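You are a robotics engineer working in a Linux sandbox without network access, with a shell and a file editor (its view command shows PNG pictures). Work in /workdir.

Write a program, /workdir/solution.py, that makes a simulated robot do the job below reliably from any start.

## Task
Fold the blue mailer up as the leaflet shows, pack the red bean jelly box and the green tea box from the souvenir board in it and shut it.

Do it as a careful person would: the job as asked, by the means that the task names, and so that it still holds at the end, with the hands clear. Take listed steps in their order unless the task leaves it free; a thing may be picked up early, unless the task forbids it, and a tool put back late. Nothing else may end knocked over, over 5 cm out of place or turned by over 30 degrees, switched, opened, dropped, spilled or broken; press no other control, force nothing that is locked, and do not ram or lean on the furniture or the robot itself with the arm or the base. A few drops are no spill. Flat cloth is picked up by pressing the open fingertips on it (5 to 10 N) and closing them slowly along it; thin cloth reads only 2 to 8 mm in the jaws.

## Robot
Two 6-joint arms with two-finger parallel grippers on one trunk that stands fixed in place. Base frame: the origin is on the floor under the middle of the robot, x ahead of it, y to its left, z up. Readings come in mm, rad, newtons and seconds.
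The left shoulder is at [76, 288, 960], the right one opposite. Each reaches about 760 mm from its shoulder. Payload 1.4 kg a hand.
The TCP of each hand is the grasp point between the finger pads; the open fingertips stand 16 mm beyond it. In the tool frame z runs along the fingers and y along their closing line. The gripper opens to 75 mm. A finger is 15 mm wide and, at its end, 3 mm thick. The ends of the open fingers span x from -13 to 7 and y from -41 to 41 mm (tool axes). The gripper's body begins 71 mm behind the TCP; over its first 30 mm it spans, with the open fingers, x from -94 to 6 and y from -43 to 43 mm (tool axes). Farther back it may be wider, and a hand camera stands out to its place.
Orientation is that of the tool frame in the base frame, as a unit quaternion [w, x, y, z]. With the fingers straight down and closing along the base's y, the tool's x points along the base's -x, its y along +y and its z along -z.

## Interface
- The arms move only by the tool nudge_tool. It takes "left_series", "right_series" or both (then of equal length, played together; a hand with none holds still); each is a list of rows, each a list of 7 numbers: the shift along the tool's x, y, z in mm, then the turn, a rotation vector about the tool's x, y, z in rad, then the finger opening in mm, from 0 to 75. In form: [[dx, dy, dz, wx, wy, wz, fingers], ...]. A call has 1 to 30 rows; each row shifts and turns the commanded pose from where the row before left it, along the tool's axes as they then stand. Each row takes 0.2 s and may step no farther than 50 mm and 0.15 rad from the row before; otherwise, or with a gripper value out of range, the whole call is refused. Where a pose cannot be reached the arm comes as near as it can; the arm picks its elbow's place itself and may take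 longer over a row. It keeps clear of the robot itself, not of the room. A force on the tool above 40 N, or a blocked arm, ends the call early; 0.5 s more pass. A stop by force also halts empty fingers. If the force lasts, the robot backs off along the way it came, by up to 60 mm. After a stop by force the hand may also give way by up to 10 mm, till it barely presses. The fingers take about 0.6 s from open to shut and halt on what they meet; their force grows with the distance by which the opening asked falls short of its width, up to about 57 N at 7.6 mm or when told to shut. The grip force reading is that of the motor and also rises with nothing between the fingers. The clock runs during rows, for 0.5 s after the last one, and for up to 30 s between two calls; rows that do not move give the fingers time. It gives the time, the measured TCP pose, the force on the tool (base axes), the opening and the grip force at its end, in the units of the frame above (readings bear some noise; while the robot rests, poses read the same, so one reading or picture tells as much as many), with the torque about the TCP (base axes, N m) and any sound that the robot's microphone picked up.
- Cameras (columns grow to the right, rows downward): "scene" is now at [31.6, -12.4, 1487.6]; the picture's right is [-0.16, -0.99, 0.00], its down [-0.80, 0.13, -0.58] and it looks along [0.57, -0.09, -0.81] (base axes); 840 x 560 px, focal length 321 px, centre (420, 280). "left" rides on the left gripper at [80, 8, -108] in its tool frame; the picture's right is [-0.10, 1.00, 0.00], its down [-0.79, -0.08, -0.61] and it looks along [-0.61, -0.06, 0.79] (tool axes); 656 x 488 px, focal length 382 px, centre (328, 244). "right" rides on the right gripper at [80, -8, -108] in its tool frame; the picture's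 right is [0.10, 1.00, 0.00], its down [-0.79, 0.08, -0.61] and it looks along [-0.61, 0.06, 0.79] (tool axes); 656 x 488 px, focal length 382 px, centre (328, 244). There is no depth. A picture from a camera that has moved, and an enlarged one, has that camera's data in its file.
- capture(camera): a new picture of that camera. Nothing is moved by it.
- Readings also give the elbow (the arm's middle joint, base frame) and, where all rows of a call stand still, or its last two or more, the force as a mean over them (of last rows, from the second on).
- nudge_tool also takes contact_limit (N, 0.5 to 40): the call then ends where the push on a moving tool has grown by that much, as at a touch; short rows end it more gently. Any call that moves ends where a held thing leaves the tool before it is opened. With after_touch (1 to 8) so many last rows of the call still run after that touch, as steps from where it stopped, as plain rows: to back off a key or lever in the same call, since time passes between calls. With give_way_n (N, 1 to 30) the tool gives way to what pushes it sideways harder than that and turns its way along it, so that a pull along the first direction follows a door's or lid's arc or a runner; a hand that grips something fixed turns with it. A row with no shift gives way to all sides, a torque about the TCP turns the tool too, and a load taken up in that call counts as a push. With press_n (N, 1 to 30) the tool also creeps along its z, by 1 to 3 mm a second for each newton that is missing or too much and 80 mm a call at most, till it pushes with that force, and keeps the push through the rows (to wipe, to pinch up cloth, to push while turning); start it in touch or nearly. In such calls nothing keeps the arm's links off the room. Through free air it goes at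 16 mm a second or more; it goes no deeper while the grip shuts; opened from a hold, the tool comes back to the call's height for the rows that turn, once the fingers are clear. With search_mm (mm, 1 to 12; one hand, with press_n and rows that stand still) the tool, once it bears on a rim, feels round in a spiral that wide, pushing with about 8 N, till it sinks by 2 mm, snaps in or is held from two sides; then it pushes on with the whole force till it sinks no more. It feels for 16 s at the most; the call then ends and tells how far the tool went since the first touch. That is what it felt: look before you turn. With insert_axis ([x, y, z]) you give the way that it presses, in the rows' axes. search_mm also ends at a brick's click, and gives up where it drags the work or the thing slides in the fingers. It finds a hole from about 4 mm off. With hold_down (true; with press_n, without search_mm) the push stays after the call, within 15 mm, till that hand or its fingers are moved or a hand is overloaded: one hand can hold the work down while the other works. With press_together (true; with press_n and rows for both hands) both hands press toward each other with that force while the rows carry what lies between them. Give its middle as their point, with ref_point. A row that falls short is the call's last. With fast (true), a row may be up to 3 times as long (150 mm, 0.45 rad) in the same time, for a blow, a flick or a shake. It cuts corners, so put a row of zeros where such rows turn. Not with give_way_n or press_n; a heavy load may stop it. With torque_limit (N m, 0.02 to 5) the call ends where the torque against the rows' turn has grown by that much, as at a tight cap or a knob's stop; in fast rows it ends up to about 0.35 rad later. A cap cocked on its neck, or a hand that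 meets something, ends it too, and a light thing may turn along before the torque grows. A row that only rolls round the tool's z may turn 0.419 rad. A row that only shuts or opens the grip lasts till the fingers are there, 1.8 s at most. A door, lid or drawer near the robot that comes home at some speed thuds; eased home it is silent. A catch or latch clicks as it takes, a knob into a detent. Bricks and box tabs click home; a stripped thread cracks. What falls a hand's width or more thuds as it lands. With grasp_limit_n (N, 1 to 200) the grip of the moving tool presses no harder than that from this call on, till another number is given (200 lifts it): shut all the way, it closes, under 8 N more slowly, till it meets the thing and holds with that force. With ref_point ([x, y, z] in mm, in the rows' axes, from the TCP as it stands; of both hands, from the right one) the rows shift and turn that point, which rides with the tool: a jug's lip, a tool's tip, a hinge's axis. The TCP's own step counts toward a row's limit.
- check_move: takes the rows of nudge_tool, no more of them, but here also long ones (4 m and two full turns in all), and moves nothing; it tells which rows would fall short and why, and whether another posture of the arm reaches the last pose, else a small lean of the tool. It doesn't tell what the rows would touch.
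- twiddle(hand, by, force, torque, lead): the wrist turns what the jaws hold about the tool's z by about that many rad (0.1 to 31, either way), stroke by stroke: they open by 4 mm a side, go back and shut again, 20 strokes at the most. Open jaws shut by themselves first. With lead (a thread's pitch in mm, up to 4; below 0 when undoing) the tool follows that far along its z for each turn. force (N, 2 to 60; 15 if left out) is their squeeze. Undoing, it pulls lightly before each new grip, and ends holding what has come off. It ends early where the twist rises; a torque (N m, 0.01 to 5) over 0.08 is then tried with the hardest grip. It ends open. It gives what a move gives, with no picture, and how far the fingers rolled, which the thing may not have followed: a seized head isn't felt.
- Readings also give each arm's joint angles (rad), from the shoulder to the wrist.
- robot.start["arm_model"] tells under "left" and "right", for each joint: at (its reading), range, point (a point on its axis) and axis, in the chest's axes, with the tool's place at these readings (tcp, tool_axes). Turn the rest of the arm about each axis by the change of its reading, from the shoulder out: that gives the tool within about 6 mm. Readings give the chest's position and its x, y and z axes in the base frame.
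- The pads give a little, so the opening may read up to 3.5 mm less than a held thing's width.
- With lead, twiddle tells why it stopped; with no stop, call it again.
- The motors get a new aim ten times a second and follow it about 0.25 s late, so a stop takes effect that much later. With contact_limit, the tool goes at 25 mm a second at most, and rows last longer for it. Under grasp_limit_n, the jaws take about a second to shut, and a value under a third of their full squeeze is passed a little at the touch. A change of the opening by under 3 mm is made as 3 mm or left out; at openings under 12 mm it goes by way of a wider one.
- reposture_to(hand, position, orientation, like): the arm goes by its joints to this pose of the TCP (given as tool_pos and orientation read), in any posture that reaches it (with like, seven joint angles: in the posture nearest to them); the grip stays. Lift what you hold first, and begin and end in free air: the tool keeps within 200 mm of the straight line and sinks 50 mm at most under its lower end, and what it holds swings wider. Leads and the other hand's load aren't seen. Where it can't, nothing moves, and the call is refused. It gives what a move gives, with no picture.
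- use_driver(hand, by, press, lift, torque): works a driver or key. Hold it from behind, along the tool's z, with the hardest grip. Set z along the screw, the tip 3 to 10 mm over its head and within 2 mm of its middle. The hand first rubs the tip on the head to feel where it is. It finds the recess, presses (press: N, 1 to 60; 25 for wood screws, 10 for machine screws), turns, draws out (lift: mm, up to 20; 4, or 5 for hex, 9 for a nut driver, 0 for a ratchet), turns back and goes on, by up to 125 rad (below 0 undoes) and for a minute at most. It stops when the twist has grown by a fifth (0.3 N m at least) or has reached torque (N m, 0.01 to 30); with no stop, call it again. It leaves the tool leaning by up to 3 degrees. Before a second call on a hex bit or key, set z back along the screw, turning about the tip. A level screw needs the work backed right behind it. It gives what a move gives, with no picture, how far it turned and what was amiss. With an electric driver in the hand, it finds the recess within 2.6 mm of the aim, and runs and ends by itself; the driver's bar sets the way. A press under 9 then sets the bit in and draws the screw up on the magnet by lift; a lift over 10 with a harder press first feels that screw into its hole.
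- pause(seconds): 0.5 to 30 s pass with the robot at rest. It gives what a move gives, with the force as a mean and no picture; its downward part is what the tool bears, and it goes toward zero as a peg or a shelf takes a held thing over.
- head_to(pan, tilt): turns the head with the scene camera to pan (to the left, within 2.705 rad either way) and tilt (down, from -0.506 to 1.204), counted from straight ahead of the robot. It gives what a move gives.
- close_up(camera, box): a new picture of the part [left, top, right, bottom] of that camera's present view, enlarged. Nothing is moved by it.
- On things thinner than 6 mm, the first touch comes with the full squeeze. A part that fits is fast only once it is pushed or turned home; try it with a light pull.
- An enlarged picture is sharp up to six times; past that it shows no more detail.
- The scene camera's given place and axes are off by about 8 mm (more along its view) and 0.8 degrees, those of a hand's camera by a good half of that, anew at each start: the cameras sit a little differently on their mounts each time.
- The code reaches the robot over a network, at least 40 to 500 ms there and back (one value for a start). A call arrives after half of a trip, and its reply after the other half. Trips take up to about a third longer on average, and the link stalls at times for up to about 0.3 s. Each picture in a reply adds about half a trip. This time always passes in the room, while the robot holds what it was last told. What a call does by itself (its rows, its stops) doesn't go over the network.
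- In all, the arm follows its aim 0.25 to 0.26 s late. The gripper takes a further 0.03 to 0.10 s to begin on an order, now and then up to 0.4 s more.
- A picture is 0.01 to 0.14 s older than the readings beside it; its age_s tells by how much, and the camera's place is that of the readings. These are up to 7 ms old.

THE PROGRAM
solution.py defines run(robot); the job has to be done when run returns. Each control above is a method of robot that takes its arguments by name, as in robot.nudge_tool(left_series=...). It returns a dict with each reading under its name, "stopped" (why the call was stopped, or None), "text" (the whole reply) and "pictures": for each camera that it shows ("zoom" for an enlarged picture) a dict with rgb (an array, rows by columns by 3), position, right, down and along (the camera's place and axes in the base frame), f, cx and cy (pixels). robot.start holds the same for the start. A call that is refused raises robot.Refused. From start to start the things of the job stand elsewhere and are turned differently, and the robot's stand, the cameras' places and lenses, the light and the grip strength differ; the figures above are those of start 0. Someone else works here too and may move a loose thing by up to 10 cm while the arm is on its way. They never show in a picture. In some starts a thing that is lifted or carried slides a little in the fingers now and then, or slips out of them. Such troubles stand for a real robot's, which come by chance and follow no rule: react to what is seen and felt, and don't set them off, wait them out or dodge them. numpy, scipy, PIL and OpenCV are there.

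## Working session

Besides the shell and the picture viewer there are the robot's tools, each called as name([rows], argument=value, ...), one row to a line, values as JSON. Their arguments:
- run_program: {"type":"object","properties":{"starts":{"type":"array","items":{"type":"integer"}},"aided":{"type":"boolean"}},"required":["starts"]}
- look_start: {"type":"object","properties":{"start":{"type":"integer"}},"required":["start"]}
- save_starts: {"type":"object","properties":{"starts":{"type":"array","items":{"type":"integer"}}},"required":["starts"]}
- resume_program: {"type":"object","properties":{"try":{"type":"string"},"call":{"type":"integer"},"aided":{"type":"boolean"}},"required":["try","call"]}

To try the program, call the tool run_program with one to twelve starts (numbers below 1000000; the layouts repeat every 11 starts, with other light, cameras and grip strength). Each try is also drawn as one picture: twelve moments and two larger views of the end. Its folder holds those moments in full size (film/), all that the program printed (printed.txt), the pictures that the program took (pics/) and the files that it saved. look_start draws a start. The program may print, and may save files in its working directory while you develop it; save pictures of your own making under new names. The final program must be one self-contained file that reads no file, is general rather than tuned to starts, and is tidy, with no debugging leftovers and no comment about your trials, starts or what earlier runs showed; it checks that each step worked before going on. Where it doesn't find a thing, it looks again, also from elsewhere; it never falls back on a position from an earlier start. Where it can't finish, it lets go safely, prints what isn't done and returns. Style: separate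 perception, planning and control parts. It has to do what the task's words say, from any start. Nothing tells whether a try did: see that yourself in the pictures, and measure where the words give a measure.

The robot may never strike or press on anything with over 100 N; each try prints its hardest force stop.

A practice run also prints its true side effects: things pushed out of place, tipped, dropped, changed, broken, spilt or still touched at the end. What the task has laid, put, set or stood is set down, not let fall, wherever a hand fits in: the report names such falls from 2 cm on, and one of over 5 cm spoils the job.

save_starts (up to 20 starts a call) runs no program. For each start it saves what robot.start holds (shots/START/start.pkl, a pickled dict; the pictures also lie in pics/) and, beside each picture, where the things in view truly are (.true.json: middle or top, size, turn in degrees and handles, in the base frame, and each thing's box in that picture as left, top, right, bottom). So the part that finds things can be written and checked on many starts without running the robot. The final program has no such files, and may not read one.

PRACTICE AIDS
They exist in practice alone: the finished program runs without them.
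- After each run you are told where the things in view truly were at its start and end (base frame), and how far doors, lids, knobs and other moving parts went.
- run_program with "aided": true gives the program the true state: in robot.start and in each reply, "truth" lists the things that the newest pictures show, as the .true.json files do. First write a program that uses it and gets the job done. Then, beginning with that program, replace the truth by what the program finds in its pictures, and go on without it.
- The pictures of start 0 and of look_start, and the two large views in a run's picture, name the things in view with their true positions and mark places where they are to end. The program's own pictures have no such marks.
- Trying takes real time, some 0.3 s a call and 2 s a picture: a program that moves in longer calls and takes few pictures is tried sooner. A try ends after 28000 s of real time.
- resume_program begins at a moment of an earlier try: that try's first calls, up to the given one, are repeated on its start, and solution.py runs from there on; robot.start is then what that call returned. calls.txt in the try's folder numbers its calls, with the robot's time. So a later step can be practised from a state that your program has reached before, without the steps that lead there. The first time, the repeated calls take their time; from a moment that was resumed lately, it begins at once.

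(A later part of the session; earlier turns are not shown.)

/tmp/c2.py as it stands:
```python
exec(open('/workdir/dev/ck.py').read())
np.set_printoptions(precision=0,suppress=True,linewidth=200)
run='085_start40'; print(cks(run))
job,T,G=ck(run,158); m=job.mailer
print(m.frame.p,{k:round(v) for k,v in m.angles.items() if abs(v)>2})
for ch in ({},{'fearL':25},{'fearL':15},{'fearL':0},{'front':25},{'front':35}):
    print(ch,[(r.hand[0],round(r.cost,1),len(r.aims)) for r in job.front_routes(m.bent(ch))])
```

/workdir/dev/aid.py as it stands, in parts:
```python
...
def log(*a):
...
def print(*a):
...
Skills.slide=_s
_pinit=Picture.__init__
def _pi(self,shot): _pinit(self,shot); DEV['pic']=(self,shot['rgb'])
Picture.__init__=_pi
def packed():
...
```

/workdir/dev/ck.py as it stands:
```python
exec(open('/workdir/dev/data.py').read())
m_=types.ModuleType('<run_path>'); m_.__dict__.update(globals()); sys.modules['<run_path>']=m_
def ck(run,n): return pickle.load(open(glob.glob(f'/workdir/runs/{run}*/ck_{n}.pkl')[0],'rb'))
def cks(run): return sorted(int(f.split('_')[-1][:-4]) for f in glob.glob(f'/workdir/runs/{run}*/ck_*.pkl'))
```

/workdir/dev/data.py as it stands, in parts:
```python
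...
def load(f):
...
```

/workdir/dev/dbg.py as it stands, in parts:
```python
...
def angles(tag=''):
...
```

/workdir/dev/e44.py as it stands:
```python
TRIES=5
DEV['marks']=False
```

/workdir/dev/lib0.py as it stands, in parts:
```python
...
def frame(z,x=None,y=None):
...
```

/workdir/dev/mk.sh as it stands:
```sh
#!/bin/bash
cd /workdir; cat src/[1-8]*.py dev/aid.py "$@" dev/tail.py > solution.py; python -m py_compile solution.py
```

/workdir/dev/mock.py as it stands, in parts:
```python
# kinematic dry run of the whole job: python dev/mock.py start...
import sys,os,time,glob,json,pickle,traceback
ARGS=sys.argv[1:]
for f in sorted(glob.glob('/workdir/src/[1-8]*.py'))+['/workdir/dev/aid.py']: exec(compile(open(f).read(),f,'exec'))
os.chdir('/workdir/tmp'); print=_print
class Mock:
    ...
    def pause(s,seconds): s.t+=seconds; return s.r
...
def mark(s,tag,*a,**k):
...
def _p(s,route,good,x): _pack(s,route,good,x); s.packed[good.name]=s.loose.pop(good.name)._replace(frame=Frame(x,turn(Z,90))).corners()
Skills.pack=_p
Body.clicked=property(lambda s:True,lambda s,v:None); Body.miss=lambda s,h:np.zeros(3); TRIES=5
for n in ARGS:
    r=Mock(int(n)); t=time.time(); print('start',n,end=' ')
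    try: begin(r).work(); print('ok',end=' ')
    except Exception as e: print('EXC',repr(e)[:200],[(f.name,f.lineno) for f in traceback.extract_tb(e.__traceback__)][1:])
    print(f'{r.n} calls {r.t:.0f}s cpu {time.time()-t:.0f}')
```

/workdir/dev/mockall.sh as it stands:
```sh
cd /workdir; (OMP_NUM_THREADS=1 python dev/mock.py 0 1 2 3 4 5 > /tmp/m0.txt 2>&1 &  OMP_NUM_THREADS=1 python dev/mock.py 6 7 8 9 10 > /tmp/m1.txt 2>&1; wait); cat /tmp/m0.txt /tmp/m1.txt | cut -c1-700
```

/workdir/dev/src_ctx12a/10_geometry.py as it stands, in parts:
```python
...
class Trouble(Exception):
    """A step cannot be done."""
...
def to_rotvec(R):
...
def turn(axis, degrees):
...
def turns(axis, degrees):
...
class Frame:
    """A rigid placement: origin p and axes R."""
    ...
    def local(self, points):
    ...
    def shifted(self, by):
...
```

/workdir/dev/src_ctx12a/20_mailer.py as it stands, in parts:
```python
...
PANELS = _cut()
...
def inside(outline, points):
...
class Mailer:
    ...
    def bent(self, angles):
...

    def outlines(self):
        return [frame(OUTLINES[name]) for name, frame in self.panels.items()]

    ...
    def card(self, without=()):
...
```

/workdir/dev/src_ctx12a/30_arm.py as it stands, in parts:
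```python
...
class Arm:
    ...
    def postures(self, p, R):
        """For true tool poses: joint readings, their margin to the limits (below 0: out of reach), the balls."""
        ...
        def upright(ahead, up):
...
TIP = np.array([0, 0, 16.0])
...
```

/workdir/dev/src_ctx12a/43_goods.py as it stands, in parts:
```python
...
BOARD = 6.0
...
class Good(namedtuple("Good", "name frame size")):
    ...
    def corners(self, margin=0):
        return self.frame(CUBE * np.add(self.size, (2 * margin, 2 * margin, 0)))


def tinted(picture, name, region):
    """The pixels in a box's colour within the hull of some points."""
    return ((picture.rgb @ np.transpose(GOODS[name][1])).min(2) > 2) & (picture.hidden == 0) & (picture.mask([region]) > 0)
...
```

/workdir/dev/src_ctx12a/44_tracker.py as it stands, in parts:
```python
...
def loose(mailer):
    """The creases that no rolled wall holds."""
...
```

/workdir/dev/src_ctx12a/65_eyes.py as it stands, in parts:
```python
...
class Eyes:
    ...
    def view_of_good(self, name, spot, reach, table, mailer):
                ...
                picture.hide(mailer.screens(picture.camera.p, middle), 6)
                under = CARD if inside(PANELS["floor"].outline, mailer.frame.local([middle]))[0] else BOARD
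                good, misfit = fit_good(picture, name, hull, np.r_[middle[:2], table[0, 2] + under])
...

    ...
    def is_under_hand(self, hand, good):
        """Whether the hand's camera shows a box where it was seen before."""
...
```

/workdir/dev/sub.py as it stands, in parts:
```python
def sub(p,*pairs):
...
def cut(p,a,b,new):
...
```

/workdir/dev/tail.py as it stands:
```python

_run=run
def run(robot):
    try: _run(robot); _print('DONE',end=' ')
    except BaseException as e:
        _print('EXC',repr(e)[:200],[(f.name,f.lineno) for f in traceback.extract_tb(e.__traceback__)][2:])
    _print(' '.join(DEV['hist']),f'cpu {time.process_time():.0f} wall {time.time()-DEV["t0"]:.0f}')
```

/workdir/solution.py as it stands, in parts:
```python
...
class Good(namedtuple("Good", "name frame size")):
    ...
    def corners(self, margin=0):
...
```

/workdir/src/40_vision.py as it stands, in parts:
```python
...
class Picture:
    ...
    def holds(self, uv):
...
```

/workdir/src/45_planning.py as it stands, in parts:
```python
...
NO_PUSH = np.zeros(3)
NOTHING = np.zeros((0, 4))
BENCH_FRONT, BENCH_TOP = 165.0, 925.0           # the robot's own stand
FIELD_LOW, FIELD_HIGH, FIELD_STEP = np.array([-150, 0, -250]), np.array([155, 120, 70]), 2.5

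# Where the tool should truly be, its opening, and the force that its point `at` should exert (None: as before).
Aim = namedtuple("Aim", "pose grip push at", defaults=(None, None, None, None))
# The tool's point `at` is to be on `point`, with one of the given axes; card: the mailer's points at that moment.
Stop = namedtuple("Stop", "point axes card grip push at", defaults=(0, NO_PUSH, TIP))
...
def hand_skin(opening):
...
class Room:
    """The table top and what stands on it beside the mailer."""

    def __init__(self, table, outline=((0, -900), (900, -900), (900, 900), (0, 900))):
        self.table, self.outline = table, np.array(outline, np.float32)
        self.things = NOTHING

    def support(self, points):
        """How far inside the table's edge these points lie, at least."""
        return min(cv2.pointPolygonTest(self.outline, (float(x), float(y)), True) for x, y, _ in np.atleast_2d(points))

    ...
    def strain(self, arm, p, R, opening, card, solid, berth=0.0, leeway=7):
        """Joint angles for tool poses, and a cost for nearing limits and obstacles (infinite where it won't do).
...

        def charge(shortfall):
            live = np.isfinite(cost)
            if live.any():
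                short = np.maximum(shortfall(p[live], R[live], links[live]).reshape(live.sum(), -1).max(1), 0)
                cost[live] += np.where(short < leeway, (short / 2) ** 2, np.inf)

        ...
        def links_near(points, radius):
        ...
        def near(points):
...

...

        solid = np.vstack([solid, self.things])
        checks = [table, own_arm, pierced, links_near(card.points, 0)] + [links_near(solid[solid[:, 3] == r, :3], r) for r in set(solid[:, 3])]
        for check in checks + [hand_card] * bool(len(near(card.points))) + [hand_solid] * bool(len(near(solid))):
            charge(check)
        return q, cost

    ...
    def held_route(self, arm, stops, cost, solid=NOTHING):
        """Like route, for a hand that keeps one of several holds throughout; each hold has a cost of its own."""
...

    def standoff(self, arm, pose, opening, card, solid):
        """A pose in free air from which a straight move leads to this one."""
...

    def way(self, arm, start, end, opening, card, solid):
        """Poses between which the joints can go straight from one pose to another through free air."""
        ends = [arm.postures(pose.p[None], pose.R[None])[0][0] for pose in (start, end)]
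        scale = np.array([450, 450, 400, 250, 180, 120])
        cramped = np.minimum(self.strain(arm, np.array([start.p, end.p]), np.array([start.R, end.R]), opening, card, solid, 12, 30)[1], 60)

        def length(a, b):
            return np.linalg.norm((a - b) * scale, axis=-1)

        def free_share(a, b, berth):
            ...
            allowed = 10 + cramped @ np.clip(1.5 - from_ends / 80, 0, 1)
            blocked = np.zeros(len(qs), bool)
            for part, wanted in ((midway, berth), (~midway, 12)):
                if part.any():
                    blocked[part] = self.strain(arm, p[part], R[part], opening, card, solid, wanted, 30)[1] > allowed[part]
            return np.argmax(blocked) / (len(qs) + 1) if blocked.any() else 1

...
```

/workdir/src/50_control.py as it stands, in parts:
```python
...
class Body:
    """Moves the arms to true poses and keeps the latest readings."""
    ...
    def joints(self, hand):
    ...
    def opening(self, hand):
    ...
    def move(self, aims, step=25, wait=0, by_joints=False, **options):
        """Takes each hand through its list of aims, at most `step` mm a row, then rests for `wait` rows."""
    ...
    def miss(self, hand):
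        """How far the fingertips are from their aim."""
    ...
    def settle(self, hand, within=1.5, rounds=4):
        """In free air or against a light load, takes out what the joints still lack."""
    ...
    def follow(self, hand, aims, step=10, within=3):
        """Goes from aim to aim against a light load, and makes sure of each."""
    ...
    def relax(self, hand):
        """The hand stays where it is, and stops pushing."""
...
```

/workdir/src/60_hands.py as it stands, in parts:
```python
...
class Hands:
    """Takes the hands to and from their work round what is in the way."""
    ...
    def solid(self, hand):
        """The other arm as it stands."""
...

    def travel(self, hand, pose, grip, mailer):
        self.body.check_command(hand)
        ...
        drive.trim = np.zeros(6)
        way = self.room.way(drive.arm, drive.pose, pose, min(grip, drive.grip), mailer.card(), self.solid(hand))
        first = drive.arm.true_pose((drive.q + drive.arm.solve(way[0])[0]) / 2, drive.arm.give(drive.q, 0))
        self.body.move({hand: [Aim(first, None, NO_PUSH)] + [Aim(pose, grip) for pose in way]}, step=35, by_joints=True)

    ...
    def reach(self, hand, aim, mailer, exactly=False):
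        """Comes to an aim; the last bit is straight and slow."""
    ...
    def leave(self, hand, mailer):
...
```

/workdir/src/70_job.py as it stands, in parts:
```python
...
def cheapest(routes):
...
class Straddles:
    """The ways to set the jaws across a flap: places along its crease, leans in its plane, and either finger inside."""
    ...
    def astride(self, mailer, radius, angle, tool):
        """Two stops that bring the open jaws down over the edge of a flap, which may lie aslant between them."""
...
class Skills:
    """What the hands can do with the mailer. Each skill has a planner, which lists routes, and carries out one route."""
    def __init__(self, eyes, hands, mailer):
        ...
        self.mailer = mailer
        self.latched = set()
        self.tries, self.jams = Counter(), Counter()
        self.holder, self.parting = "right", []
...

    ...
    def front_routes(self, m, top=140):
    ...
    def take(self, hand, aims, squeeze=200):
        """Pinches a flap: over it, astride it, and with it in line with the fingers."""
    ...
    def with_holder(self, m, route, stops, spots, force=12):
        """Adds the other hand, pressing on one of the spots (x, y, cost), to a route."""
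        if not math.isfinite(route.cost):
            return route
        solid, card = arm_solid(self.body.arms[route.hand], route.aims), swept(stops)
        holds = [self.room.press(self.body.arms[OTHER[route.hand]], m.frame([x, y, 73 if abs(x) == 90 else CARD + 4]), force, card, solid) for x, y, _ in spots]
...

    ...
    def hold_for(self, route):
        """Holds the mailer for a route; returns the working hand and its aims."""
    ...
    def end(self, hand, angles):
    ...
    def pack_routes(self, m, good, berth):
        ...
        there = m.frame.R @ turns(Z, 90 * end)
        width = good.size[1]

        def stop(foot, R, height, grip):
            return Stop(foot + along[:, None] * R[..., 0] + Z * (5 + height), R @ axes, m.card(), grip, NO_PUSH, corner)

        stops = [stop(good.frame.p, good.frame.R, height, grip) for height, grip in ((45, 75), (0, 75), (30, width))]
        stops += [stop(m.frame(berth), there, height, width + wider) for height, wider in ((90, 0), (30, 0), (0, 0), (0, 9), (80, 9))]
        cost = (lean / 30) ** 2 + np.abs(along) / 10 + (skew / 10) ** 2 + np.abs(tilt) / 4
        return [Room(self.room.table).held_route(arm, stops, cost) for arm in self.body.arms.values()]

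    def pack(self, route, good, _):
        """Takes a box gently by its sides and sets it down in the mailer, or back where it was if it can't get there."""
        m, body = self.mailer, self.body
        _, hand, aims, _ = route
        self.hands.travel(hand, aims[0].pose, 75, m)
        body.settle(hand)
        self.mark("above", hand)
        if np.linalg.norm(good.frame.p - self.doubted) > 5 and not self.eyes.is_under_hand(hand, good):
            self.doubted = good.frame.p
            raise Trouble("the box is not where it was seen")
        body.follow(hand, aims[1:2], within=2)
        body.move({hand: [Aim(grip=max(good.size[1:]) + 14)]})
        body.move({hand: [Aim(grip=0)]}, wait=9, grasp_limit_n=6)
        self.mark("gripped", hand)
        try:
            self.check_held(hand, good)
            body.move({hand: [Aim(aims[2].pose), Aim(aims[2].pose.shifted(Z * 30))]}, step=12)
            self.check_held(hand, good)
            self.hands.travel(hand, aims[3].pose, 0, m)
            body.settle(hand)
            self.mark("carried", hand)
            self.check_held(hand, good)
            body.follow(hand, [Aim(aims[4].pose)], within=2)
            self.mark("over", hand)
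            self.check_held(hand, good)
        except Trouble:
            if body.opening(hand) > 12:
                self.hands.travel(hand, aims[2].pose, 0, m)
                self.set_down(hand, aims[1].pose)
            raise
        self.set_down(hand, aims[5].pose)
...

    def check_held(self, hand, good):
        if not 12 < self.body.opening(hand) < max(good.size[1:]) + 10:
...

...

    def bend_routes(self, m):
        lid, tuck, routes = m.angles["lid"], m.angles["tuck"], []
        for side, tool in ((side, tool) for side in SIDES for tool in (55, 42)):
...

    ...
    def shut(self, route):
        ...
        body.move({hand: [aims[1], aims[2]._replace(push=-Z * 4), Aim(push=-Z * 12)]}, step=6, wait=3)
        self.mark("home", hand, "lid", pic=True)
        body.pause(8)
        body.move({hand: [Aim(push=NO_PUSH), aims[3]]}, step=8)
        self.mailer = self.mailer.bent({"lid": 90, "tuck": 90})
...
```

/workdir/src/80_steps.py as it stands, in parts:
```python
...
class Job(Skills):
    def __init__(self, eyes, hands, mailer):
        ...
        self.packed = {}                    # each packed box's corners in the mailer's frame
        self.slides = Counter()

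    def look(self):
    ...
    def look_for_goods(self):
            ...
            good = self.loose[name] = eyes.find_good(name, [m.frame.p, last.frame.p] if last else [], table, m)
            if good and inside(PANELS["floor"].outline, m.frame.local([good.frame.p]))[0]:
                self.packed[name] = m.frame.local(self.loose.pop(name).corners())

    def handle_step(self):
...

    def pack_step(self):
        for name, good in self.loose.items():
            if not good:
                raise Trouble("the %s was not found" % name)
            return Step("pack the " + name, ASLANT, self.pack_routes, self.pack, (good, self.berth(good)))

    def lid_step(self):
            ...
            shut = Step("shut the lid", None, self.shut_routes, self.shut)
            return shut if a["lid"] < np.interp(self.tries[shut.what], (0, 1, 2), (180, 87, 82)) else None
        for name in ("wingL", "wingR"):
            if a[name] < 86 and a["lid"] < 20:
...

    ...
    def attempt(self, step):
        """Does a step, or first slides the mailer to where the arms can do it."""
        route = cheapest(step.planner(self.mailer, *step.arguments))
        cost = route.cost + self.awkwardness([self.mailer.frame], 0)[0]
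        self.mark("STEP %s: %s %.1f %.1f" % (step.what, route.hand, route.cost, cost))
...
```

```bash
cd /workdir; cat >> /tmp/c2.py <<'E'
print()
for b in (55,60,64,66,68,70,72,80,88):
    print(b,[(r.hand[0],round(r.cost,1)) for r in job.front_routes(m.bent({'back':b})) if r.hand=='left'])
E
OMP_NUM_THREADS=1 python /tmp/c2.py | tail -9; for s in $(seq 33 43); do echo -n "$s: "; grep -B1 -A6 "STEP fold up the front" runs/085_start$s/log.txt | grep -E "^(SAW|STEP|  SLIDE)" | head -5 | sed -E 's/#[0-9]+//; s/t=[0-9]+//; s/STEP fold up the//' | cut -c1-60 | tr '\n' '|'; echo; done
```

```text
55 [('l', 4.3), ('l', 2.2), ('l', 5.7), ('l', 3.3), ('l', 8.0), ('l', 5.6)]
60 [('l', 4.3), ('l', inf), ('l', 5.7), ('l', inf), ('l', 8.0), ('l', inf)]
64 [('l', 4.3), ('l', inf), ('l', 5.7), ('l', inf), ('l', 8.0), ('l', inf)]
66 [('l', 4.8), ('l', inf), ('l', 6.3), ('l', inf), ('l', 8.0), ('l', inf)]
68 [('l', 4.9), ('l', inf), ('l', 6.3), ('l', inf), ('l', 8.0), ('l', inf)]
70 [('l', 5.2), ('l', inf), ('l', 6.3), ('l', inf), ('l', 8.6), ('l', inf)]
72 [('l', 26.7), ('l', inf), ('l', 21.1), ('l', inf), ('l', 20.9), ('l', inf)]
80 [('l', inf), ('l', inf), ('l', inf), ('l', inf), ('l', inf), ('l', inf)]
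88 [('l', inf), ('l', inf), ('l', inf), ('l', inf), ('l', inf), ('l', inf)]
33: SAW  0.95 back=64 tuck=3 x=466 y=130 | front wall: left 4.1 4.1  |
34: SAW  0.92 back=65 fearR=-3 tuck=8 wingR=-3 x=440 y=215 | front wall: left 3.8 3.8  |
35: SAW  0.94 back=72 tuck=4 y=197 | front wall: left 12.2 12.2  |  SLIDE [420. 205.] -28 via [421. 201.] -24|SAW  0.97 back=66 x=424 y=218 yaw=-26 | front wall: left 4.8 4.8  |
36: SAW  0.94 back=65 tuck=8 wingL=3 x=472 y=103 yaw=-26 | front wall: left 5.2 5.2  |
37: SAW  0.94 back=66 tuck=11 | front wall: left 6.3 6.3  |
38: SAW  0.94 back=65 tuck=10 wingL=4 x=438 y=192 | front wall: left 3.9 3.9  |
39: SAW  0.96 back=66 tuck=6 wingL=3 x=450 y=204 | front wall: left 3.9 3.9  |
40: SAW  0.94 back=73 fearR=0 tuck=7 | front wall: left inf inf  |SAW  0.95  | front wall: left inf inf  |SAW  0.95  |
41: SAW  0.96 back=70 tuck=11 | front wall: left 10.6 10.6  |  SLIDE [480. 105.] -21 via [488. 119.] -22|SAW  0.94 back=65 x=478 y=112 yaw=-20 | front wall: left 6.3 6.3  |
42: SAW  0.89 back=63 tuck=9 wingL=3 x=399 y=291 | front wall: left 3.1 3.1  |
43: SAW  0.94 back=65 fearR=-3 tuck=10 wingL=3 x=422 y=258 | front wall: left 3.4 3.4  |
```

```bash
cd /workdir; cat > /tmp/c3.py <<'E'
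exec(open('/workdir/dev/ck.py').read())
np.set_printoptions(precision=0,suppress=True,linewidth=200)
import os
for d in sorted(glob.glob('runs/08[35]_start*')):
    run=os.path.basename(d)
    try: job,T,G=ck(run,cks(run)[-1])
    except Exception as e: print(run,e); continue
    L=pickle.load(open(sorted(glob.glob(d+'/goods_*.pkl'))[-1],'rb')); F=Frame(*L['true'][:2]); out=[]
    for n,c in job.packed.items():
        p,R,s=L['goods'][n]; t=F.local(Good(n,Frame(p,R),s).corners())
        out.append(f"{n[0]} y {c[:,1].min():.0f}..{c[:,1].max():.0f} ({t[:,1].min():.0f}..{t[:,1].max():.0f}) x {np.abs(c[:,0]).max():.0f} ({np.abs(t[:,0]).max():.0f})")
    print(run,' | '.join(out))
E
OMP_NUM_THREADS=1 python /tmp/c3.py; grep -h "  home" runs/085_*/log.txt | cut -c1-60
```

```text
083_start22 r y -43..42 (-40..43) x 44 (44) | g y -37..40 (-35..42) x 57 (56)
083_start23 r y -41..46 (-44..47) x 31 (33) | g y -38..39 (-39..40) x 65 (63)
083_start24 r y -41..49 (-40..51) x 53 (54) | g y -33..51 (-38..50) x 57 (57)
083_start25 r y -39..47 (-43..47) x 52 (51) | g y -32..50 (-30..52) x 60 (62)
083_start26 
083_start27 r y -37..49 (-38..50) x 47 (47) | g y -41..37 (-43..38) x 57 (56)
083_start28 r y -32..51 (-31..53) x 69 (69) | g y -35..42 (-33..44) x 49 (49)
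083_start29 
083_start30 r y -42..45 (-46..45) x 45 (47) | g y -39..37 (-31..39) x 51 (50)
083_start31 
083_start32 r y -39..47 (-36..47) x 56 (56) | g y -36..40 (-37..41) x 48 (50)
085_start33 r y -35..53 (-33..54) x 73 (71) | g y -35..41 (-34..42) x 48 (50)
085_start34 r y -38..48 (-38..51) x 45 (49) | g y -34..47 (-35..49) x 70 (70)
085_start35 r y -42..48 (-41..50) x 51 (53) | g y -49..28 (-53..29) x 80 (80)
085_start36 r y -40..44 (-48..41) x 48 (47)
085_start37 r y -44..42 (-40..43) x 59 (60) | g y -40..37 (-31..40) x 49 (49)
085_start38 r y -38..47 (-39..49) x 45 (46) | g y -32..45 (-32..47) x 51 (50)
085_start39 r y -41..44 (-37..45) x 47 (46) | g y -36..40 (-35..43) x 50 (49)
085_start40 
085_start41 r y -38..48 (-43..48) x 45 (47) | g y -42..34 (-34..36) x 50 (50)
085_start42 r y -40..45 (-39..45) x 49 (48) | g y -33..44 (-36..44) x 48 (50)
085_start43 r y -42..48 (-39..48) x 69 (66) | g y -34..44 (-32..46) x 52 (54)
  home #705 [ -1 -30  65] g0/40 F12,3
  home #735 [ -4 -29  63] g0/38 F11,4
  home #754 [ -2 -31  86] g0/38 F25,6
  home #715 [ -2 -31  64] g0/36 F11,3
  home #715 [ -3 -33  61] g0/41 F9,2
  home #723 [ -3 -31  63] g0/39 F11,5
  home #854 [ -2 -28  64] g0/34 F13,5
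  home #881 [  0 -32  64] g0/42 F12,5
  home #771 [ -2 -30  63] g0/39 F11,5
```

```bash
cd /workdir; cp -r src dev/src_ctx13a; cat dev/sub.py; grep -h -A14 "STEP bend back" runs/08[2-5]_*/log.txt | grep -E "^(SAW|STEP bend back)" | cut -c1-80 | head
```

```text
def sub(p,*pairs):
    s=open(p).read()
    for a,b in pairs:
        assert s.count(a)==1,(a,s.count(a))
        s=s.replace(a,b)
    open(p,'w').write(s)
def cut(p,a,b,new):
    s=open(p).read(); i=s.index(a); j=s.index(b,i) if b else len(s); open(p,'w').write(s[:i]+new+s[j:])
STEP bend back the lid's wingR: right 2.3 2.3 #728 t=1341
SAW #767 0.84 wingR=-9 
SAW #785 0.87 x=382 y=250 yaw=-103 
```

```bash
cd /workdir; cat > /tmp/p1.py <<'E'
exec(open('/workdir/dev/sub.py').read())
sub('src/45_planning.py',
("NOTHING = np.zeros((0, 4))\n","NOTHING = np.zeros((0, 4))\nNO_LOAD = np.zeros((0, 3))\n"),
("""        self.things = NOTHING

""","""        self.things = NOTHING
        self.slack = 0              # how much farther than usual an arm may push the springy card aside

"""),
("        def charge(shortfall):\n","        def charge(shortfall, most):\n"),
("np.where(short < leeway, (short / 2) ** 2, np.inf)","np.where(short < most, (short / 2) ** 2, np.inf)"),
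("""        checks = [table, own_arm, pierced, links_near(card.points, 0)] + [links_near(solid[solid[:, 3] == r, :3], r) for r in set(solid[:, 3])]
        for check in checks + [hand_card] * bool(len(near(card.points))) + [hand_solid] * bool(len(near(solid))):
            charge(check)
""","""        checks = [table, own_arm, pierced] + [links_near(solid[solid[:, 3] == r, :3], r) for r in set(solid[:, 3])]
        for check in checks + [hand_solid] * bool(len(near(solid))):
            charge(check, leeway)
        for check in [links_near(card.points, 0)] + [hand_card] * bool(len(near(card.points))):
            charge(check, leeway + self.slack)
"""),
("""    def way(self, arm, start, end, opening, card, solid):
        \"\"\"Poses between which the joints can go straight from one pose to another through free air.\"\"\"
""","""    def way(self, arm, start, end, opening, card, solid, load=NO_LOAD):
        \"\"\"Poses between which the joints can go straight from one pose to another through free air.

        The load, given as points in the tool's frame, is kept clear of everything too, and is carried low.
        \"\"\"
"""),
("""        cramped = np.minimum(self.strain(arm, np.array([start.p, end.p]), np.array([start.R, end.R]), opening, card, solid, 12, 30)[1], 60)

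        def length(a, b):
            return np.linalg.norm((a - b) * scale, axis=-1)
""","""        both = np.array([start.p, end.p]), np.array([start.R, end.R])
        cramped = np.minimum(self.strain(arm, *both, opening, card, solid, 12, 30)[1], 60)
        around = cKDTree(np.vstack([card.points, solid[:, :3]]))

        def length(a, b):
            return np.linalg.norm((a - b) * scale, axis=-1)

        def load_gaps(p, R):
            points = p[:, None] + load @ R.transpose(0, 2, 1)
            return np.minimum(around.query(points)[0], 95 - np.abs(points[..., 2] - self.table - 125)).min(1, initial=100)
"""),
("""            blocked = np.zeros(len(qs), bool)
""","""            blocked = load_gaps(p, R) < np.minimum(berth, (load_gaps(*both)[:, None] - 3 + from_ends / 6).min(0))
"""),
("blocked[part] = self.strain","blocked[part] |= self.strain"))
sub('src/60_hands.py',
("def travel(self, hand, pose, grip, mailer):","def travel(self, hand, pose, grip, mailer, load=NO_LOAD):"),
("mailer.card(), self.solid(hand))\n        first","mailer.card(), self.solid(hand), load)\n        first"))
sub('src/20_mailer.py',
("    def outlines(self):\n","""    def holds(self, point):
        return inside(PANELS["floor"].outline, self.frame.local([point]))[0]

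    def outlines(self):
"""))
sub('src/65_eyes.py',('CARD if inside(PANELS["floor"].outline, mailer.frame.local([middle]))[0] else BOARD','CARD if mailer.holds(middle) else BOARD'))
sub('src/43_goods.py',
("""(2 * margin, 2 * margin, 0)))
""","""(2 * margin, 2 * margin, 0)))

    def skin(self):
        return self.frame(np.mgrid[-0.5:0.5:7j, -0.5:0.5:4j, 0:1:2j].reshape(3, -1).T * self.size)
"""))
cut('src/70_job.py',"        width = good.size[1]\n","    def check_held",'''        width = good.size[1]
        wide = width + 14 if m.holds(good.frame.p) else 75

        def stop(foot, R, height, grip):
            return Stop(foot + along[:, None] * R[..., 0] + Z * (5 + height), R @ axes, m.card(), grip, NO_PUSH, corner)

        stops = [stop(good.frame.p, good.frame.R, height, grip) for height, grip in ((45, wide), (0, wide), (60 + 30 * (wide < 75), width))]
        stops += [stop(m.frame(berth - Y * short), there, height, width + wider)
                  for short, height, wider in ((45, 92, 0), (5, 88, 0), (3, 30, 0), (0, 0, 0), (0, 0, 9), (0, 80, 9))]
        cost = (lean / 30) ** 2 + np.abs(along) / 10 + (skew / 10) ** 2 + np.abs(tilt) / 4
        bare = Room(self.room.table)
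        bare.slack = self.room.slack
        return [bare.held_route(arm, stops, cost) for arm in self.body.arms.values()]

    def pack(self, route, good, _):
        """Takes a box gently by its sides and sets it down in the mailer, or back where it was if it can't get there."""
        m, body = self.mailer, self.body
        _, hand, aims, _ = route
        self.pick(hand, aims, good)
        off = Frame(aims[1].pose.local(body.pose(hand).p) * (X + Z))
        taken, lifted, gate, over, low, berth = (aim.pose @ off for aim in aims[1:7])
        load = taken.local(good.skin())
        try:
            self.check_held(hand, good)
            body.move({hand: [Aim(lifted)]}, step=12, wait=2)
            self.check_held(hand, good)
            self.hands.travel(hand, gate, 0, m, load)
            body.settle(hand)
            self.mark("carried", hand)
            for pose in (over, low):
                self.check_held(hand, good)
                body.follow(hand, [Aim(pose)], within=2)
                self.mark("over", hand)
            self.check_held(hand, good)
        except Trouble:
            if body.opening(hand) > 12:
                body.relax(hand)
                body.move({hand: [Aim(body.pose(hand).shifted(Z * (gate.p[2] - body.pose(hand).p[2])))]}, step=12)
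                self.hands.travel(hand, lifted, 0, m, load)
                self.set_down(hand, taken)
            raise
        self.set_down(hand, berth)
        self.hands.leave(hand, m)

    def pick(self, hand, aims, good):
        body = self.body
        self.hands.reach(hand, aims[0], self.mailer)
        body.settle(hand)
        self.mark("above", hand)
        trusted = self.mailer.holds(good.frame.p) or np.linalg.norm(good.frame.p - self.doubted) < 5
        if not trusted and not self.eyes.is_under_hand(hand, good):
            self.doubted = good.frame.p
            raise Trouble("the box is not where it was seen")
        body.follow(hand, aims[1:2], within=2)
        body.move({hand: [Aim(grip=min(aims[1].grip, max(good.size[1:]) + 14))]})
        body.move({hand: [Aim(grip=0)]}, wait=9, grasp_limit_n=6)
        self.mark("gripped %s" % body.miss(hand), hand)

''')
sub('src/70_job.py',
("    def bend_routes(self, m):\n",'''    def open_routes(self, m):
        lid, tuck, routes = m.angles["lid"], m.angles["tuck"], []
        for side, tool in ((side, tool) for side in SIDES for tool in (55, 35)):
            ways = Straddles("tuck", (side * 10, side * 30), range(-45, 46, 15))
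            first = min(tuck, tool - lid)
            stops = ways.astride(m, 38, tuck, first)
            stops += [ways.stop(m.bent({"lid": a}), 38, b, b, 0) for a, b in np.linspace((lid, first), (-12, 15), 5)]
            stops += ways.astride(m.bent({"lid": 0}), 38, max(tuck, 5), 10)[::-1]
            routes += self.with_rim_held(m, stops, ways.cost / 4 + (55 - tool) / 8, side)
        return routes

    def open_lid(self, route):
        """Takes a lid that leans over the mailer by its tuck flap and sets it upright."""
        body = self.body
        hand, aims = self.hold_for(route)
        self.take(hand, aims)
        body.move({hand: aims[3:-2]}, step=15)
        body.pause(4)
        body.move({hand: aims[-2:]}, step=10)
        self.end(hand, {"lid": 0})

    def bend_routes(self, m):
'''),
("""        self.mark("home", hand, "lid", pic=True)
""","""        self.mark("home", hand, "lid", pic=True)
        self.pressed_home = self.mailer.frame.local(body.pose(hand)(TIP))[2] < 72
"""),
("        self.latched = set()\n","        self.latched, self.pressed_home = set(), False\n"))
sub('src/80_steps.py',
("        self.slides = Counter()\n","        self.slides, self.dead_ends = Counter(), Counter()\n"),
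("""            if good and inside(PANELS["floor"].outline, m.frame.local([good.frame.p]))[0]:
                self.packed[name] = m.frame.local(self.loose.pop(name).corners())
""","""            if good and m.holds(good.frame.p):
                corners = m.frame.local(good.corners())
                leaves_room = corners[:, 1].min() > -47 and np.abs(corners[:, 0]).max() < 78         # for the lid's flaps
                if leaves_room or self.tries["pack the " + name] > 3:
                    self.packed[name] = corners
                    del self.loose[name]
"""),
("""    def pack_step(self):
""","""    def pack_step(self):
        a = self.mailer.angles
        if a["lid"] > 14 and a["tuck"] < 52 and (self.loose or min(a["wingL"], a["wingR"]) < 60):
            return Step("open the lid", ASLANT, self.open_routes, self.open_lid)
"""),
("""            return shut if a["lid"] < np.interp(self.tries[shut.what], (0, 1, 2), (180, 87, 82)) else None
""","""            return None if self.pressed_home and a["lid"] >= (87 if self.tries[shut.what] < 2 else 82) else shut
"""),
("""        route = cheapest(step.planner(self.mailer, *step.arguments))
        cost =""","""        self.room.slack = 6 * self.dead_ends[step.what]
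        route = cheapest(step.planner(self.mailer, *step.arguments))
        cost ="""),
("""        if not math.isfinite(route.cost):
            raise""","""        if not math.isfinite(route.cost):
            self.dead_ends[step.what] += 1
            raise"""))
sub('dev/aid.py',
("_pinit=Picture.__init__\n","""_settle=Body.settle
def _se(self,hand,within=1.5,rounds=4):
    seq=[]
    for _ in range(rounds):
        seq.append(self.miss(hand).round().astype(int)); _settle(self,hand,within,1)
    d=self.drives[hand]
    if rounds==4 and np.linalg.norm(self.miss(hand))>4: log('  UNSETTLED',hand,*seq,self.miss(hand).round().astype(int),'trim',np.degrees(d.trim),'lag',np.degrees(d.command-self.joints(hand)),'q',np.degrees(d.q).round())
Body.settle=_se
_pinit=Picture.__init__
"""))
E
python /tmp/p1.py && time bash dev/mockall.sh
```

```text
start 0 EXC AttributeError("'Room' object has no attribute 'slack'") [('work', 189), ('<lambda>', 29), ('clear', 69), ('park', 45), ('travel', 21), ('way', 256), ('strain', 173)]
0 calls 0s cpu 0
start 1 EXC AttributeError("'Room' object has no attribute 'slack'") [('work', 189), ('<lambda>', 29), ('clear', 69), ('park', 45), ('travel', 21), ('way', 256), ('strain', 173)]
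0 calls 0s cpu 0
start 2 EXC AttributeError("'Room' object has no attribute 'slack'") [('work', 189), ('<lambda>', 29), ('clear', 69), ('park', 45), ('travel', 21), ('way', 256), ('strain', 173)]
0 calls 0s cpu 0
start 3 EXC AttributeError("'Room' object has no attribute 'slack'") [('work', 189), ('<lambda>', 29), ('clear', 69), ('park', 45), ('travel', 21), ('way', 256), ('strain', 173)]
0 calls 0s cpu 0
start 4 EXC AttributeError("'Room' object has no attribute 'slack'") [('work', 189), ('<lambda>', 29), ('clear', 69), ('park', 45), ('travel', 21), ('way', 256), ('strain', 173)]
0 calls 0s cpu 0
start 5 EXC AttributeError("'Room' object has no attribute 'slack'") [('work', 189), ('<lambda>', 29), ('clear', 69), ('park', 45), ('travel', 21), ('way', 256), ('strain', 173)]
0 calls 0s cpu 0
start 6 EXC AttributeError("'Room' object has no attribute 'slack'") [('work', 189), ('<lambda>', 29), ('clear', 69), ('park', 45), ('travel', 21), ('way', 256), ('strain', 173)]
0 calls 0s cpu 0
start 7 EXC AttributeError("'Room' object has no attribute 'slack'") [('work', 189), ('<lambda>', 29), ('clear', 69), ('park', 45), ('travel', 21), ('way', 256), ('strain', 173)]
0 calls 0s cpu 0
start 8 EXC AttributeError("'Room' object has no attribute 'slack'") [('work', 189), ('<lambda>', 29), ('clear', 69), ('park', 45), ('travel', 21), ('way', 256), ('strain', 173)]
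0 calls 0s cpu 0
start 9 EXC AttributeError("'Room' object has no attribute 'slack'") [('work', 189), ('<lambda>', 29), ('clear', 69), ('park', 45), ('travel', 21), ('way', 256), ('strain', 173)]
0 calls 0s cpu 0
start 10 EXC AttributeError("'Room' object has no attribute 'slack'") [('work', 189), ('<lambda>', 29), ('clear', 69), ('park', 45), ('travel', 21), ('way', 256), ('strain', 173)]
0 calls 0s cpu 0
real	0m0.892s
user	0m1.004s
sys	0m0.232s
```

```bash
cd /workdir; python - <<'E'
exec(open('/workdir/dev/sub.py').read())
sub('src/45_planning.py',("        self.slack = 0              # how much farther than usual an arm may push the springy card aside\n",""),
('''beside the mailer."""

''','''beside the mailer."""

    slack = 0               # how much farther than usual an arm may push the springy card aside

'''))
sub('dev/mock.py',("Skills.pack=_p\n","""Skills.pack=_p
_way=Room.way
def _w(s,arm,a,b,*r):
    t=time.time(); w=_way(s,arm,a,b,*r)
    if len(r)>3 and len(r[3]): print('carry',[round(p(TIP)[2]-s.table) for p in w],f'{time.time()-t:.1f}s',end=' ')
    return w
Room.way=_w
_shut=Skills.shut
def _sh(s,r): _shut(s,r); s.pressed_home=True
Skills.shut=_sh
"""))
E
time bash dev/mockall.sh
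```

```text
start 0 rai-tuck:linf (465,130,-28|48) lif-lid:l7 fol-bearR:linf (425,125,-89|49) carry [85, 124, 96] 0.1s Trying to pack the green tea box: the right arm has no free way
Trying to pack the green tea box: the right arm has no free way
Trying to pack the green tea box: the right arm has no free way
carry [136, 150, 94] 0.9s ok 424 calls 1028s cpu 30
start 1 rai-tuck:linf (420,155,-28|9) fol-bearL:l32 (410,100,-89|19) carry [152, 133, 141, 150, 94] 1.0s carry [112, 140, 94] 0.4s ok 373 calls 930s cpu 21
start 2 rai-tuck:linf (420,180,-21|23) fol-bearL:linf (395,150,-89|18) carry [153, 159, 94] 3.2s carry [154, 95] 0.9s ok 377 calls 924s cpu 24
start 3 rai-tuck:linf (465,105,-28|78) fol-bearR:linf (425,100,-96|112) carry [137, 98, 124, 97] 0.4s carry [148, 95] 2.9s tuc-in:l7 ok 381 calls 934s cpu 23
start 4 rai-tuck:linf (465,130,-28|-2) lif-lid:l7 fol-bearR:linf (425,100,-89|95) carry [146, 155, 97] 0.3s carry [158, 148, 95] 0.9s ok 383 calls 950s cpu 21
start 5 rai-tuck:linf (420,155,-28|23) fol-bearL:l32 (410,125,-89|17) Trying to pack the red bean jelly box: the right arm has no free way
carry [127, 135, 94] 1.2s carry [134, 105, 151, 96] 2.7s ok 395 calls 969s cpu 26
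start 6 lif-lid:linf (420,180,-21|28) fol-bearL:linf (395,250,-96|18) rai-R:r7 carry [150, 107, 95] 0.8s pac-box:linf (405,120,-62|34) carry [132, 95] 0.0s ok 394 calls 972s cpu 29
start 7 rai-front:linf (435,180,-28|47) lif-lid:l6 fol-bearL:l18 (410,275,-89|30) rol-L:l16 (440,250,-75|29) rai-R:r12 (410,275,-89|29) rol-R:r19 (410,175,-89|47) carry [114, 148, 96] 0.1s carry [157, 142, 155, 96] 0.8s ok 419 calls 1004s cpu 21
start 8 rai-front:linf (480,130,-28|56) lif-lid:l7 fol-bearR:linf (425,225,-89|60) carry [110, 147, 93] 0.7s pac-box:linf (450,120,-69|82) carry [117, 95] 0.0s ok 404 calls 985s cpu 18
start 9 rai-tuck:linf (390,280,-28|22) lif-lid:l7 fol-wall:l6 fol-bearL:linf (365,275,-89|18) rai-L:linf (395,200,-110|29) rai-R:r22 (380,250,-103|30) rol-R:r11 (395,225,-89|49) pac-box:linf (390,195,-62|42) carry [142, 162, 93] 0.1s carry [127, 94] 0.2s ok 422 calls 1041s cpu 26
start 10 rai-tuck:linf (420,230,-21|5) fol-bearL:linf (410,125,-96|16) carry [167, 117, 94] 1.5s Trying to pack the green tea box: the right arm has no free way
Trying to pack the green tea box: the right arm has no free way
carry [144, 140, 95] 1.5s tuc-in:l6 ok 404 calls 967s cpu 36
real	2m24.504s
user	4m30.721s
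sys	0m1.296s
```

```bash
cd /workdir; python - <<'E'
exec(open('/workdir/dev/sub.py').read())
old=open('dev/src_ctx13a/45_planning.py').read(); way=old[old.index("    def way(self"):]
cut('src/45_planning.py',"    def way(self",None,'''    def carry_way(self, arm, start, end, card, solid, load):
        """Poses along which a load, given as points in the tool's frame, is carried low, level and clear of everything."""
        around, shares = cKDTree(np.vstack([card.points, solid[:, :3]])), np.linspace(0, 1, 25)
        yaw = math.degrees(to_rotvec(end.R @ start.R.T)[2])
        bows = [NO_PUSH] + [turn(Z, 45 * k) @ X * far for far in (40, 80, 130) for k in range(8)]
        best = math.inf, None
        for bow, rise, angle in product(bows, (0, 25, 60), (yaw, yaw - math.copysign(360, yaw))):
            p = start.p + np.outer(shares, end.p - start.p) + np.outer(4 * shares * (1 - shares), bow + Z * rise)
            R = turns(Z, shares * angle) @ start.R
            gaps = around.query(p[:, None] + load @ R.transpose(0, 2, 1), distance_upper_bound=30)[0].min(1)
            cost = np.linalg.norm(bow) / 20 + rise / 8 + np.sum(np.maximum(0, 30 - gaps) ** 2) / 8
            if cost < best[0] and gaps.min() > min(15, gaps[0], gaps[-1]) - 3:
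                cost += self.strain(arm, p, R, 0, card, solid, 22, 22)[1].sum()
                best = min(best, (cost, list(map(Frame, p, R))), key=lambda plan: plan[0])
        if not best[1]:
            raise Trouble("the %s arm has no free way for its load" % arm.hand)
        return best[1][2::2]

'''+way)
sub('src/45_planning.py',("NO_LOAD = np.zeros((0, 3))\n",""))
sub('src/60_hands.py',("grip, mailer, load=NO_LOAD):","grip, mailer):"),("self.solid(hand), load)\n","self.solid(hand))\n"),
("    def standoff(self","""    def carry(self, hand, pose, load, mailer):
        drive = self.body.drives[hand]
        drive.trim = np.zeros(6)
        way = self.room.carry_way(drive.arm, drive.pose, pose, mailer.card(), self.solid(hand), load)
        self.body.move({hand: [Aim(pose) for pose in way]})
        self.body.settle(hand)

    def standoff(self"""))
sub('src/70_job.py',("""            self.hands.travel(hand, gate, 0, m, load)
            body.settle(hand)
""","""            self.hands.carry(hand, gate, load, m)
"""),("self.hands.travel(hand, lifted, 0, m, load)","self.hands.carry(hand, lifted, load, m)"))
cut('dev/mock.py',"_way=Room.way","_shut=","""_way=Room.carry_way
def _w(s,arm,a,b,card,solid,load):
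    t=time.time(); w=_way(s,arm,a,b,card,solid,load); T=cKDTree(card.points)
    print('carry z',round(max(p(TIP)[2]-s.table for p in w)),'gap',round(min(T.query(p(load))[0].min() for p in w)),round(min(T.query(p(hand_skin(40)))[0].min() for p in w)),f'{time.time()-t:.1f}s',end=' ')
    return w
Room.carry_way=_w
""")
E
time bash dev/mockall.sh | sed -E 's/(rai|lif|fol|rol)-[A-Za-z]+:[a-z0-9]+ //g'
```

```text
start 0 (465,130,-28|48) (425,125,-89|49) carry z 108 gap 28 34 0.1s carry z 107 gap 29 34 0.1s ok 380 calls 946s cpu 18
start 1 (420,155,-28|9) (410,100,-89|19) carry z 140 gap 28 15 0.1s carry z 106 gap 29 27 0.1s ok 375 calls 929s cpu 19
start 2 (420,180,-21|23) (395,150,-89|18) carry z 106 gap 28 32 0.1s carry z 107 gap 29 32 0.1s ok 378 calls 928s cpu 19
start 3 (465,105,-28|78) (425,100,-96|112) carry z 109 gap 28 35 0.1s carry z 108 gap 29 34 0.1s tuc-in:l7 ok 381 calls 934s cpu 18
start 4 (465,130,-28|-2) (425,100,-89|95) carry z 110 gap 28 36 0.1s carry z 108 gap 28 30 0.1s ok 379 calls 942s cpu 17
start 5 (420,155,-28|23) (410,125,-89|17) carry z 107 gap 28 34 0.1s carry z 108 gap 28 35 0.1s ok 377 calls 940s cpu 19
start 6 (420,180,-21|28) (395,250,-96|18) carry z 107 gap 28 33 0.1s pac-box:linf (405,120,-62|34) carry z 108 gap 29 29 0.1s ok 393 calls 972s cpu 27
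start 7 (435,180,-28|47) (410,275,-89|30) (440,250,-75|29) (410,275,-89|29) (410,175,-89|47) carry z 109 gap 28 35 0.1s Trying to pack the green tea box: the left arm has no free way for its load
Trying to pack the green tea box: the left arm has no free way for its load
Trying to pack the green tea box: the left arm has no free way for its load
Trying to pack the green tea box: the left arm has no free way for its load
Trying to pack the green tea box: the left arm has no free way for its load
EXC Trouble('could not pack the green tea box') [('work', 192)]
393 calls 899s cpu 18
start 8 (480,130,-28|56) (425,225,-89|60) carry z 106 gap 28 26 0.1s pac-box:linf (450,120,-69|82) carry z 107 gap 28 36 0.1s ok 401 calls 976s cpu 16
start 9 (390,280,-28|22) (365,275,-89|18) (395,200,-110|29) (380,250,-103|30) (395,225,-89|49) pac-box:linf (390,195,-62|42) carry z 106 gap 28 32 0.1s carry z 106 gap 28 31 0.1s ok 424 calls 1044s cpu 23
start 10 (420,230,-21|5) (410,125,-96|16) carry z 106 gap 28 32 0.1s Trying to pack the green tea box: the right arm has no free way for its load
Trying to pack the green tea box: the right arm has no free way for its load
Trying to pack the green tea box: the right arm has no free way for its load
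Trying to pack the green tea box: the right arm has no free way for its load
Trying to pack the green tea box: the right arm has no free way for its load
EXC Trouble('could not pack the green tea box') [('work', 192)]
342 calls 787s cpu 18
real	1m50.797s
user	3m31.258s
sys	0m1.396s
```

```bash
cd /workdir; cat > /tmp/dbg.py <<'E'
s=open('/workdir/dev/mock.py').read()
s=s.replace("    t=time.time(); w=_way(s,arm,a,b,card,solid,load);","""    t=time.time()
    try: w=_way(s,arm,a,b,card,solid,load)
    except Trouble:
        yaw=math.degrees(to_rotvec(b.R@a.R.T)[2]); u=np.linspace(0,1,7); p=a.p+np.outer(u,b.p-a.p); R=turns(Z,u*yaw)@a.R; q,mg,_=arm.postures(p,R)
        print('\\nyaw',yaw); print(np.c_[p,np.degrees(q),mg*57,s.strain(arm,p,R,0,card,solid,22,22)[1],cKDTree(card.points).query(p[:,None]+load@R.transpose(0,2,1))[0].min(1)].round()); raise ValueError
    0;""")
exec(s)
E
(OMP_NUM_THREADS=1 python /tmp/dbg.py 7 | tail -10 > /tmp/a.txt & OMP_NUM_THREADS=1 python /tmp/dbg.py 10 | tail -10 > /tmp/b.txt; wait); cut -c1-150 /tmp/a.txt /tmp/b.txt
```

```text
yaw 112.30400805148973
[[ 491. -102.  824.  -38.   63.   47.   44.  -29.   59.   19.   12.  109.]
 [ 469.  -52.  829.  -37.   45.   82.   20.  -21.   42.   67.  116.   63.]
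 [ 448.   -1.  834.  -37.   33.  102.    8.  -10.   26.   72.   60.   16.]
 [ 427.   49.  839.  -36.   24.  116.    2.    1.   12.   58.    0.   12.]
 [ 405.  100.  844.  -35.   16.  126.    2.   11.   -2.   49.    3.   15.]
 [ 384.  150.  848.  -32.    9.  132.    6.   21.  -16.   43.    0.   24.]
 [ 363.  201.  853.  -29.    4.  135.   14.   28.  -30.   39.    0.   29.]]
EXC ValueError() [('work', 194), ('attempt', 185), ('_p', 36), ('pack', 465), ('carry', 28), ('_w', 44)]
323 calls 763s cpu 17
yaw -16.0712775424582
[[545.   1. 830.  30.  54.  63.  31.   1.  13.  43.  39.  67.]
 [513.  27. 835.  35.  50.  69.  28.  -3.  19.  53.  inf  33.]
 [481.  53. 839.  40.  48.  73.  28.  -7.  26.  57.  inf   2.]
 [448.  79. 844.  45.  46.  74.  29. -11.  32.  58.  inf   2.]
 [416. 105. 849.  50.  46.  74.  32. -15.  39.  56.  inf   6.]
 [383. 131. 854.  55.  46.  71.  36. -18.  46.  52.   0.  27.]
 [351. 157. 859.  61.  48.  66.  41. -22.  54.  46.   0.  29.]]
EXC ValueError() [('work', 194), ('attempt', 185), ('_p', 36), ('pack', 465), ('carry', 28), ('_w', 44)]
276 calls 661s cpu 18
```

```bash
cd /workdir; python - <<'E'
exec(open('/workdir/dev/sub.py').read())
cut('src/45_planning.py',"    def carry_way(self","    def way(self",'''    def carry_way(self, arm, start, end, card, solid, load):
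        """A cost, and poses along which a load (points in the tool's frame) is carried low, level and clear of everything."""
        around, shares = cKDTree(np.vstack([card.points, solid[:, :3]])), np.linspace(0, 1, 25)
        yaw = math.degrees(to_rotvec(end.R @ start.R.T)[2])
        best = math.inf, None
        for corner, angle in product(CORNERS, (yaw, yaw - math.copysign(360, yaw))):
            p = start.p + np.outer(shares, end.p - start.p) + np.outer(1 - np.abs(2 * shares - 1), corner)
            R = turns(Z, shares * angle) @ start.R
            cost = np.linalg.norm(corner) / 20 + corner[2] / 8
            if cost < best[0] and arm.postures(p, R)[1].min() > 0.06:
                gaps = around.query(p[:, None] + load @ R.transpose(0, 2, 1), distance_upper_bound=28)[0].min(1)
                cost += np.sum(np.maximum(0, 28 - gaps) ** 2) / 8
                if cost < best[0] and gaps.min() > min(15, gaps[0], gaps[-1]) - 3:
                    cost += self.strain(arm, p, R, 0, card, solid, 22, 22)[1].sum()
                    best = min(best, (cost, list(map(Frame, p[2::2], R[2::2]))), key=lambda plan: plan[0])
        return best

''')
sub('src/45_planning.py',("\n# Where the tool should truly be","CORNERS = sorted(product(range(-160, 161, 40), range(-160, 161, 40), (0, 40, 90)), key=np.linalg.norm)      # of a way, from its middle\n\n# Where the tool should truly be"))
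sub('src/60_hands.py',("""        way = self.room.carry_way(drive.arm, drive.pose, pose, mailer.card(), self.solid(hand), load)
""","""        _, way = self.room.carry_way(drive.arm, drive.pose, pose, mailer.card(), self.solid(hand), load)
        if not way:
            raise Trouble("the %s arm has no free way for its load" % hand)
"""))
sub('src/70_job.py',("""        return [bare.held_route(arm, stops, cost) for arm in self.body.arms.values()]
""","""
        def with_carry(arm):
            route = bare.held_route(arm, stops, cost)
            if not math.isfinite(route.cost):
                return route
            taken, lifted, gate = (aim.pose for aim in route.aims[1:4])
            return route._replace(cost=route.cost + self.room.carry_way(arm, lifted, gate, m.card(), NOTHING, taken.local(good.skin()))[0] / 15)

        return [with_carry(arm) for arm in self.body.arms.values()]
"""))
cut('dev/mock.py',"_way=Room.carry_way","_shut=","""_carry=Hands.carry
def _w(s,hand,pose,load,m):
    d=s.body.drives[hand]; t=time.time(); c,w=s.room.carry_way(d.arm,d.pose,pose,m.card(),s.solid(hand),load); T=cKDTree(m.card().points)
    if w: print(f'carry {c:.0f} z',round(max(p(TIP)[2]-s.room.table for p in w)),'gap',round(min(T.query(p(load))[0].min() for p in w)),round(min(T.query(p(hand_skin(40)))[0].min() for p in w)),f'{time.time()-t:.1f}s',end=' ')
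    _carry(s,hand,pose,load,m)
Hands.carry=_w
""")
E
time bash dev/mockall.sh | sed -E 's/(rai|lif|fol|rol)-[A-Za-z]+:[a-z0-9]+ //g'
```

```text
start 0 (465,130,-28|48) (425,125,-89|49) carry 8 z 121 gap 28 34 0.1s carry 10 z 120 gap 29 34 0.1s ok 380 calls 946s cpu 18
start 1 (420,155,-28|9) (410,100,-89|19) carry 16 z 119 gap 28 21 0.2s carry 12 z 119 gap 29 27 0.1s ok 375 calls 930s cpu 21
start 2 (420,180,-21|23) (395,150,-89|18) carry 13 z 119 gap 28 30 0.1s carry 11 z 120 gap 29 32 0.1s ok 378 calls 929s cpu 21
start 3 (465,105,-28|78) (425,100,-96|112) carry 8 z 97 gap 25 27 0.1s carry 8 z 121 gap 29 34 0.0s tuc-in:l7 ok 381 calls 933s cpu 18
start 4 (465,130,-28|-2) (425,100,-89|95) carry 7 z 122 gap 28 35 0.0s carry 7 z 121 gap 28 30 0.0s ok 379 calls 942s cpu 17
start 5 (420,155,-28|23) (410,125,-89|17) carry 13 z 120 gap 28 34 0.1s carry 12 z 121 gap 28 35 0.1s ok 377 calls 939s cpu 20
start 6 (420,180,-21|28) (395,250,-96|18) carry 8 z 120 gap 28 33 0.1s pac-box:linf (405,120,-62|34) carry 7 z 120 gap 29 29 0.0s ok 393 calls 972s cpu 27
start 7 (435,180,-28|47) (410,275,-89|30) (440,250,-75|29) (410,275,-89|29) (410,175,-89|47) carry 8 z 122 gap 28 35 0.1s carry 9 z 122 gap 29 36 0.1s ok 419 calls 1007s cpu 21
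start 8 (480,130,-28|56) (425,225,-89|60) carry 7 z 119 gap 28 25 0.1s pac-box:linf (450,120,-69|82) carry 7 z 120 gap 28 36 0.0s ok 403 calls 984s cpu 17
start 9 (390,280,-28|22) (365,275,-89|18) (395,200,-110|29) (380,250,-103|30) (395,225,-89|49) pac-box:linf (375,170,-69|34) carry 9 z 119 gap 28 33 0.1s pac-box:linf (405,195,-55|33) carry 8 z 119 gap 28 31 0.0s ok 434 calls 1061s cpu 25
start 10 (420,230,-21|5) (410,125,-96|16) carry 13 z 119 gap 26 20 0.1s pac-box:linf (405,195,-62|12) carry 8 z 119 gap 29 27 0.1s ok 385 calls 943s cpu 24
real	1m55.200s
user	3m45.980s
sys	0m1.373s
```

```bash
cd /workdir; dev/mk.sh dev/e44.py
```

```text
(no output)
```

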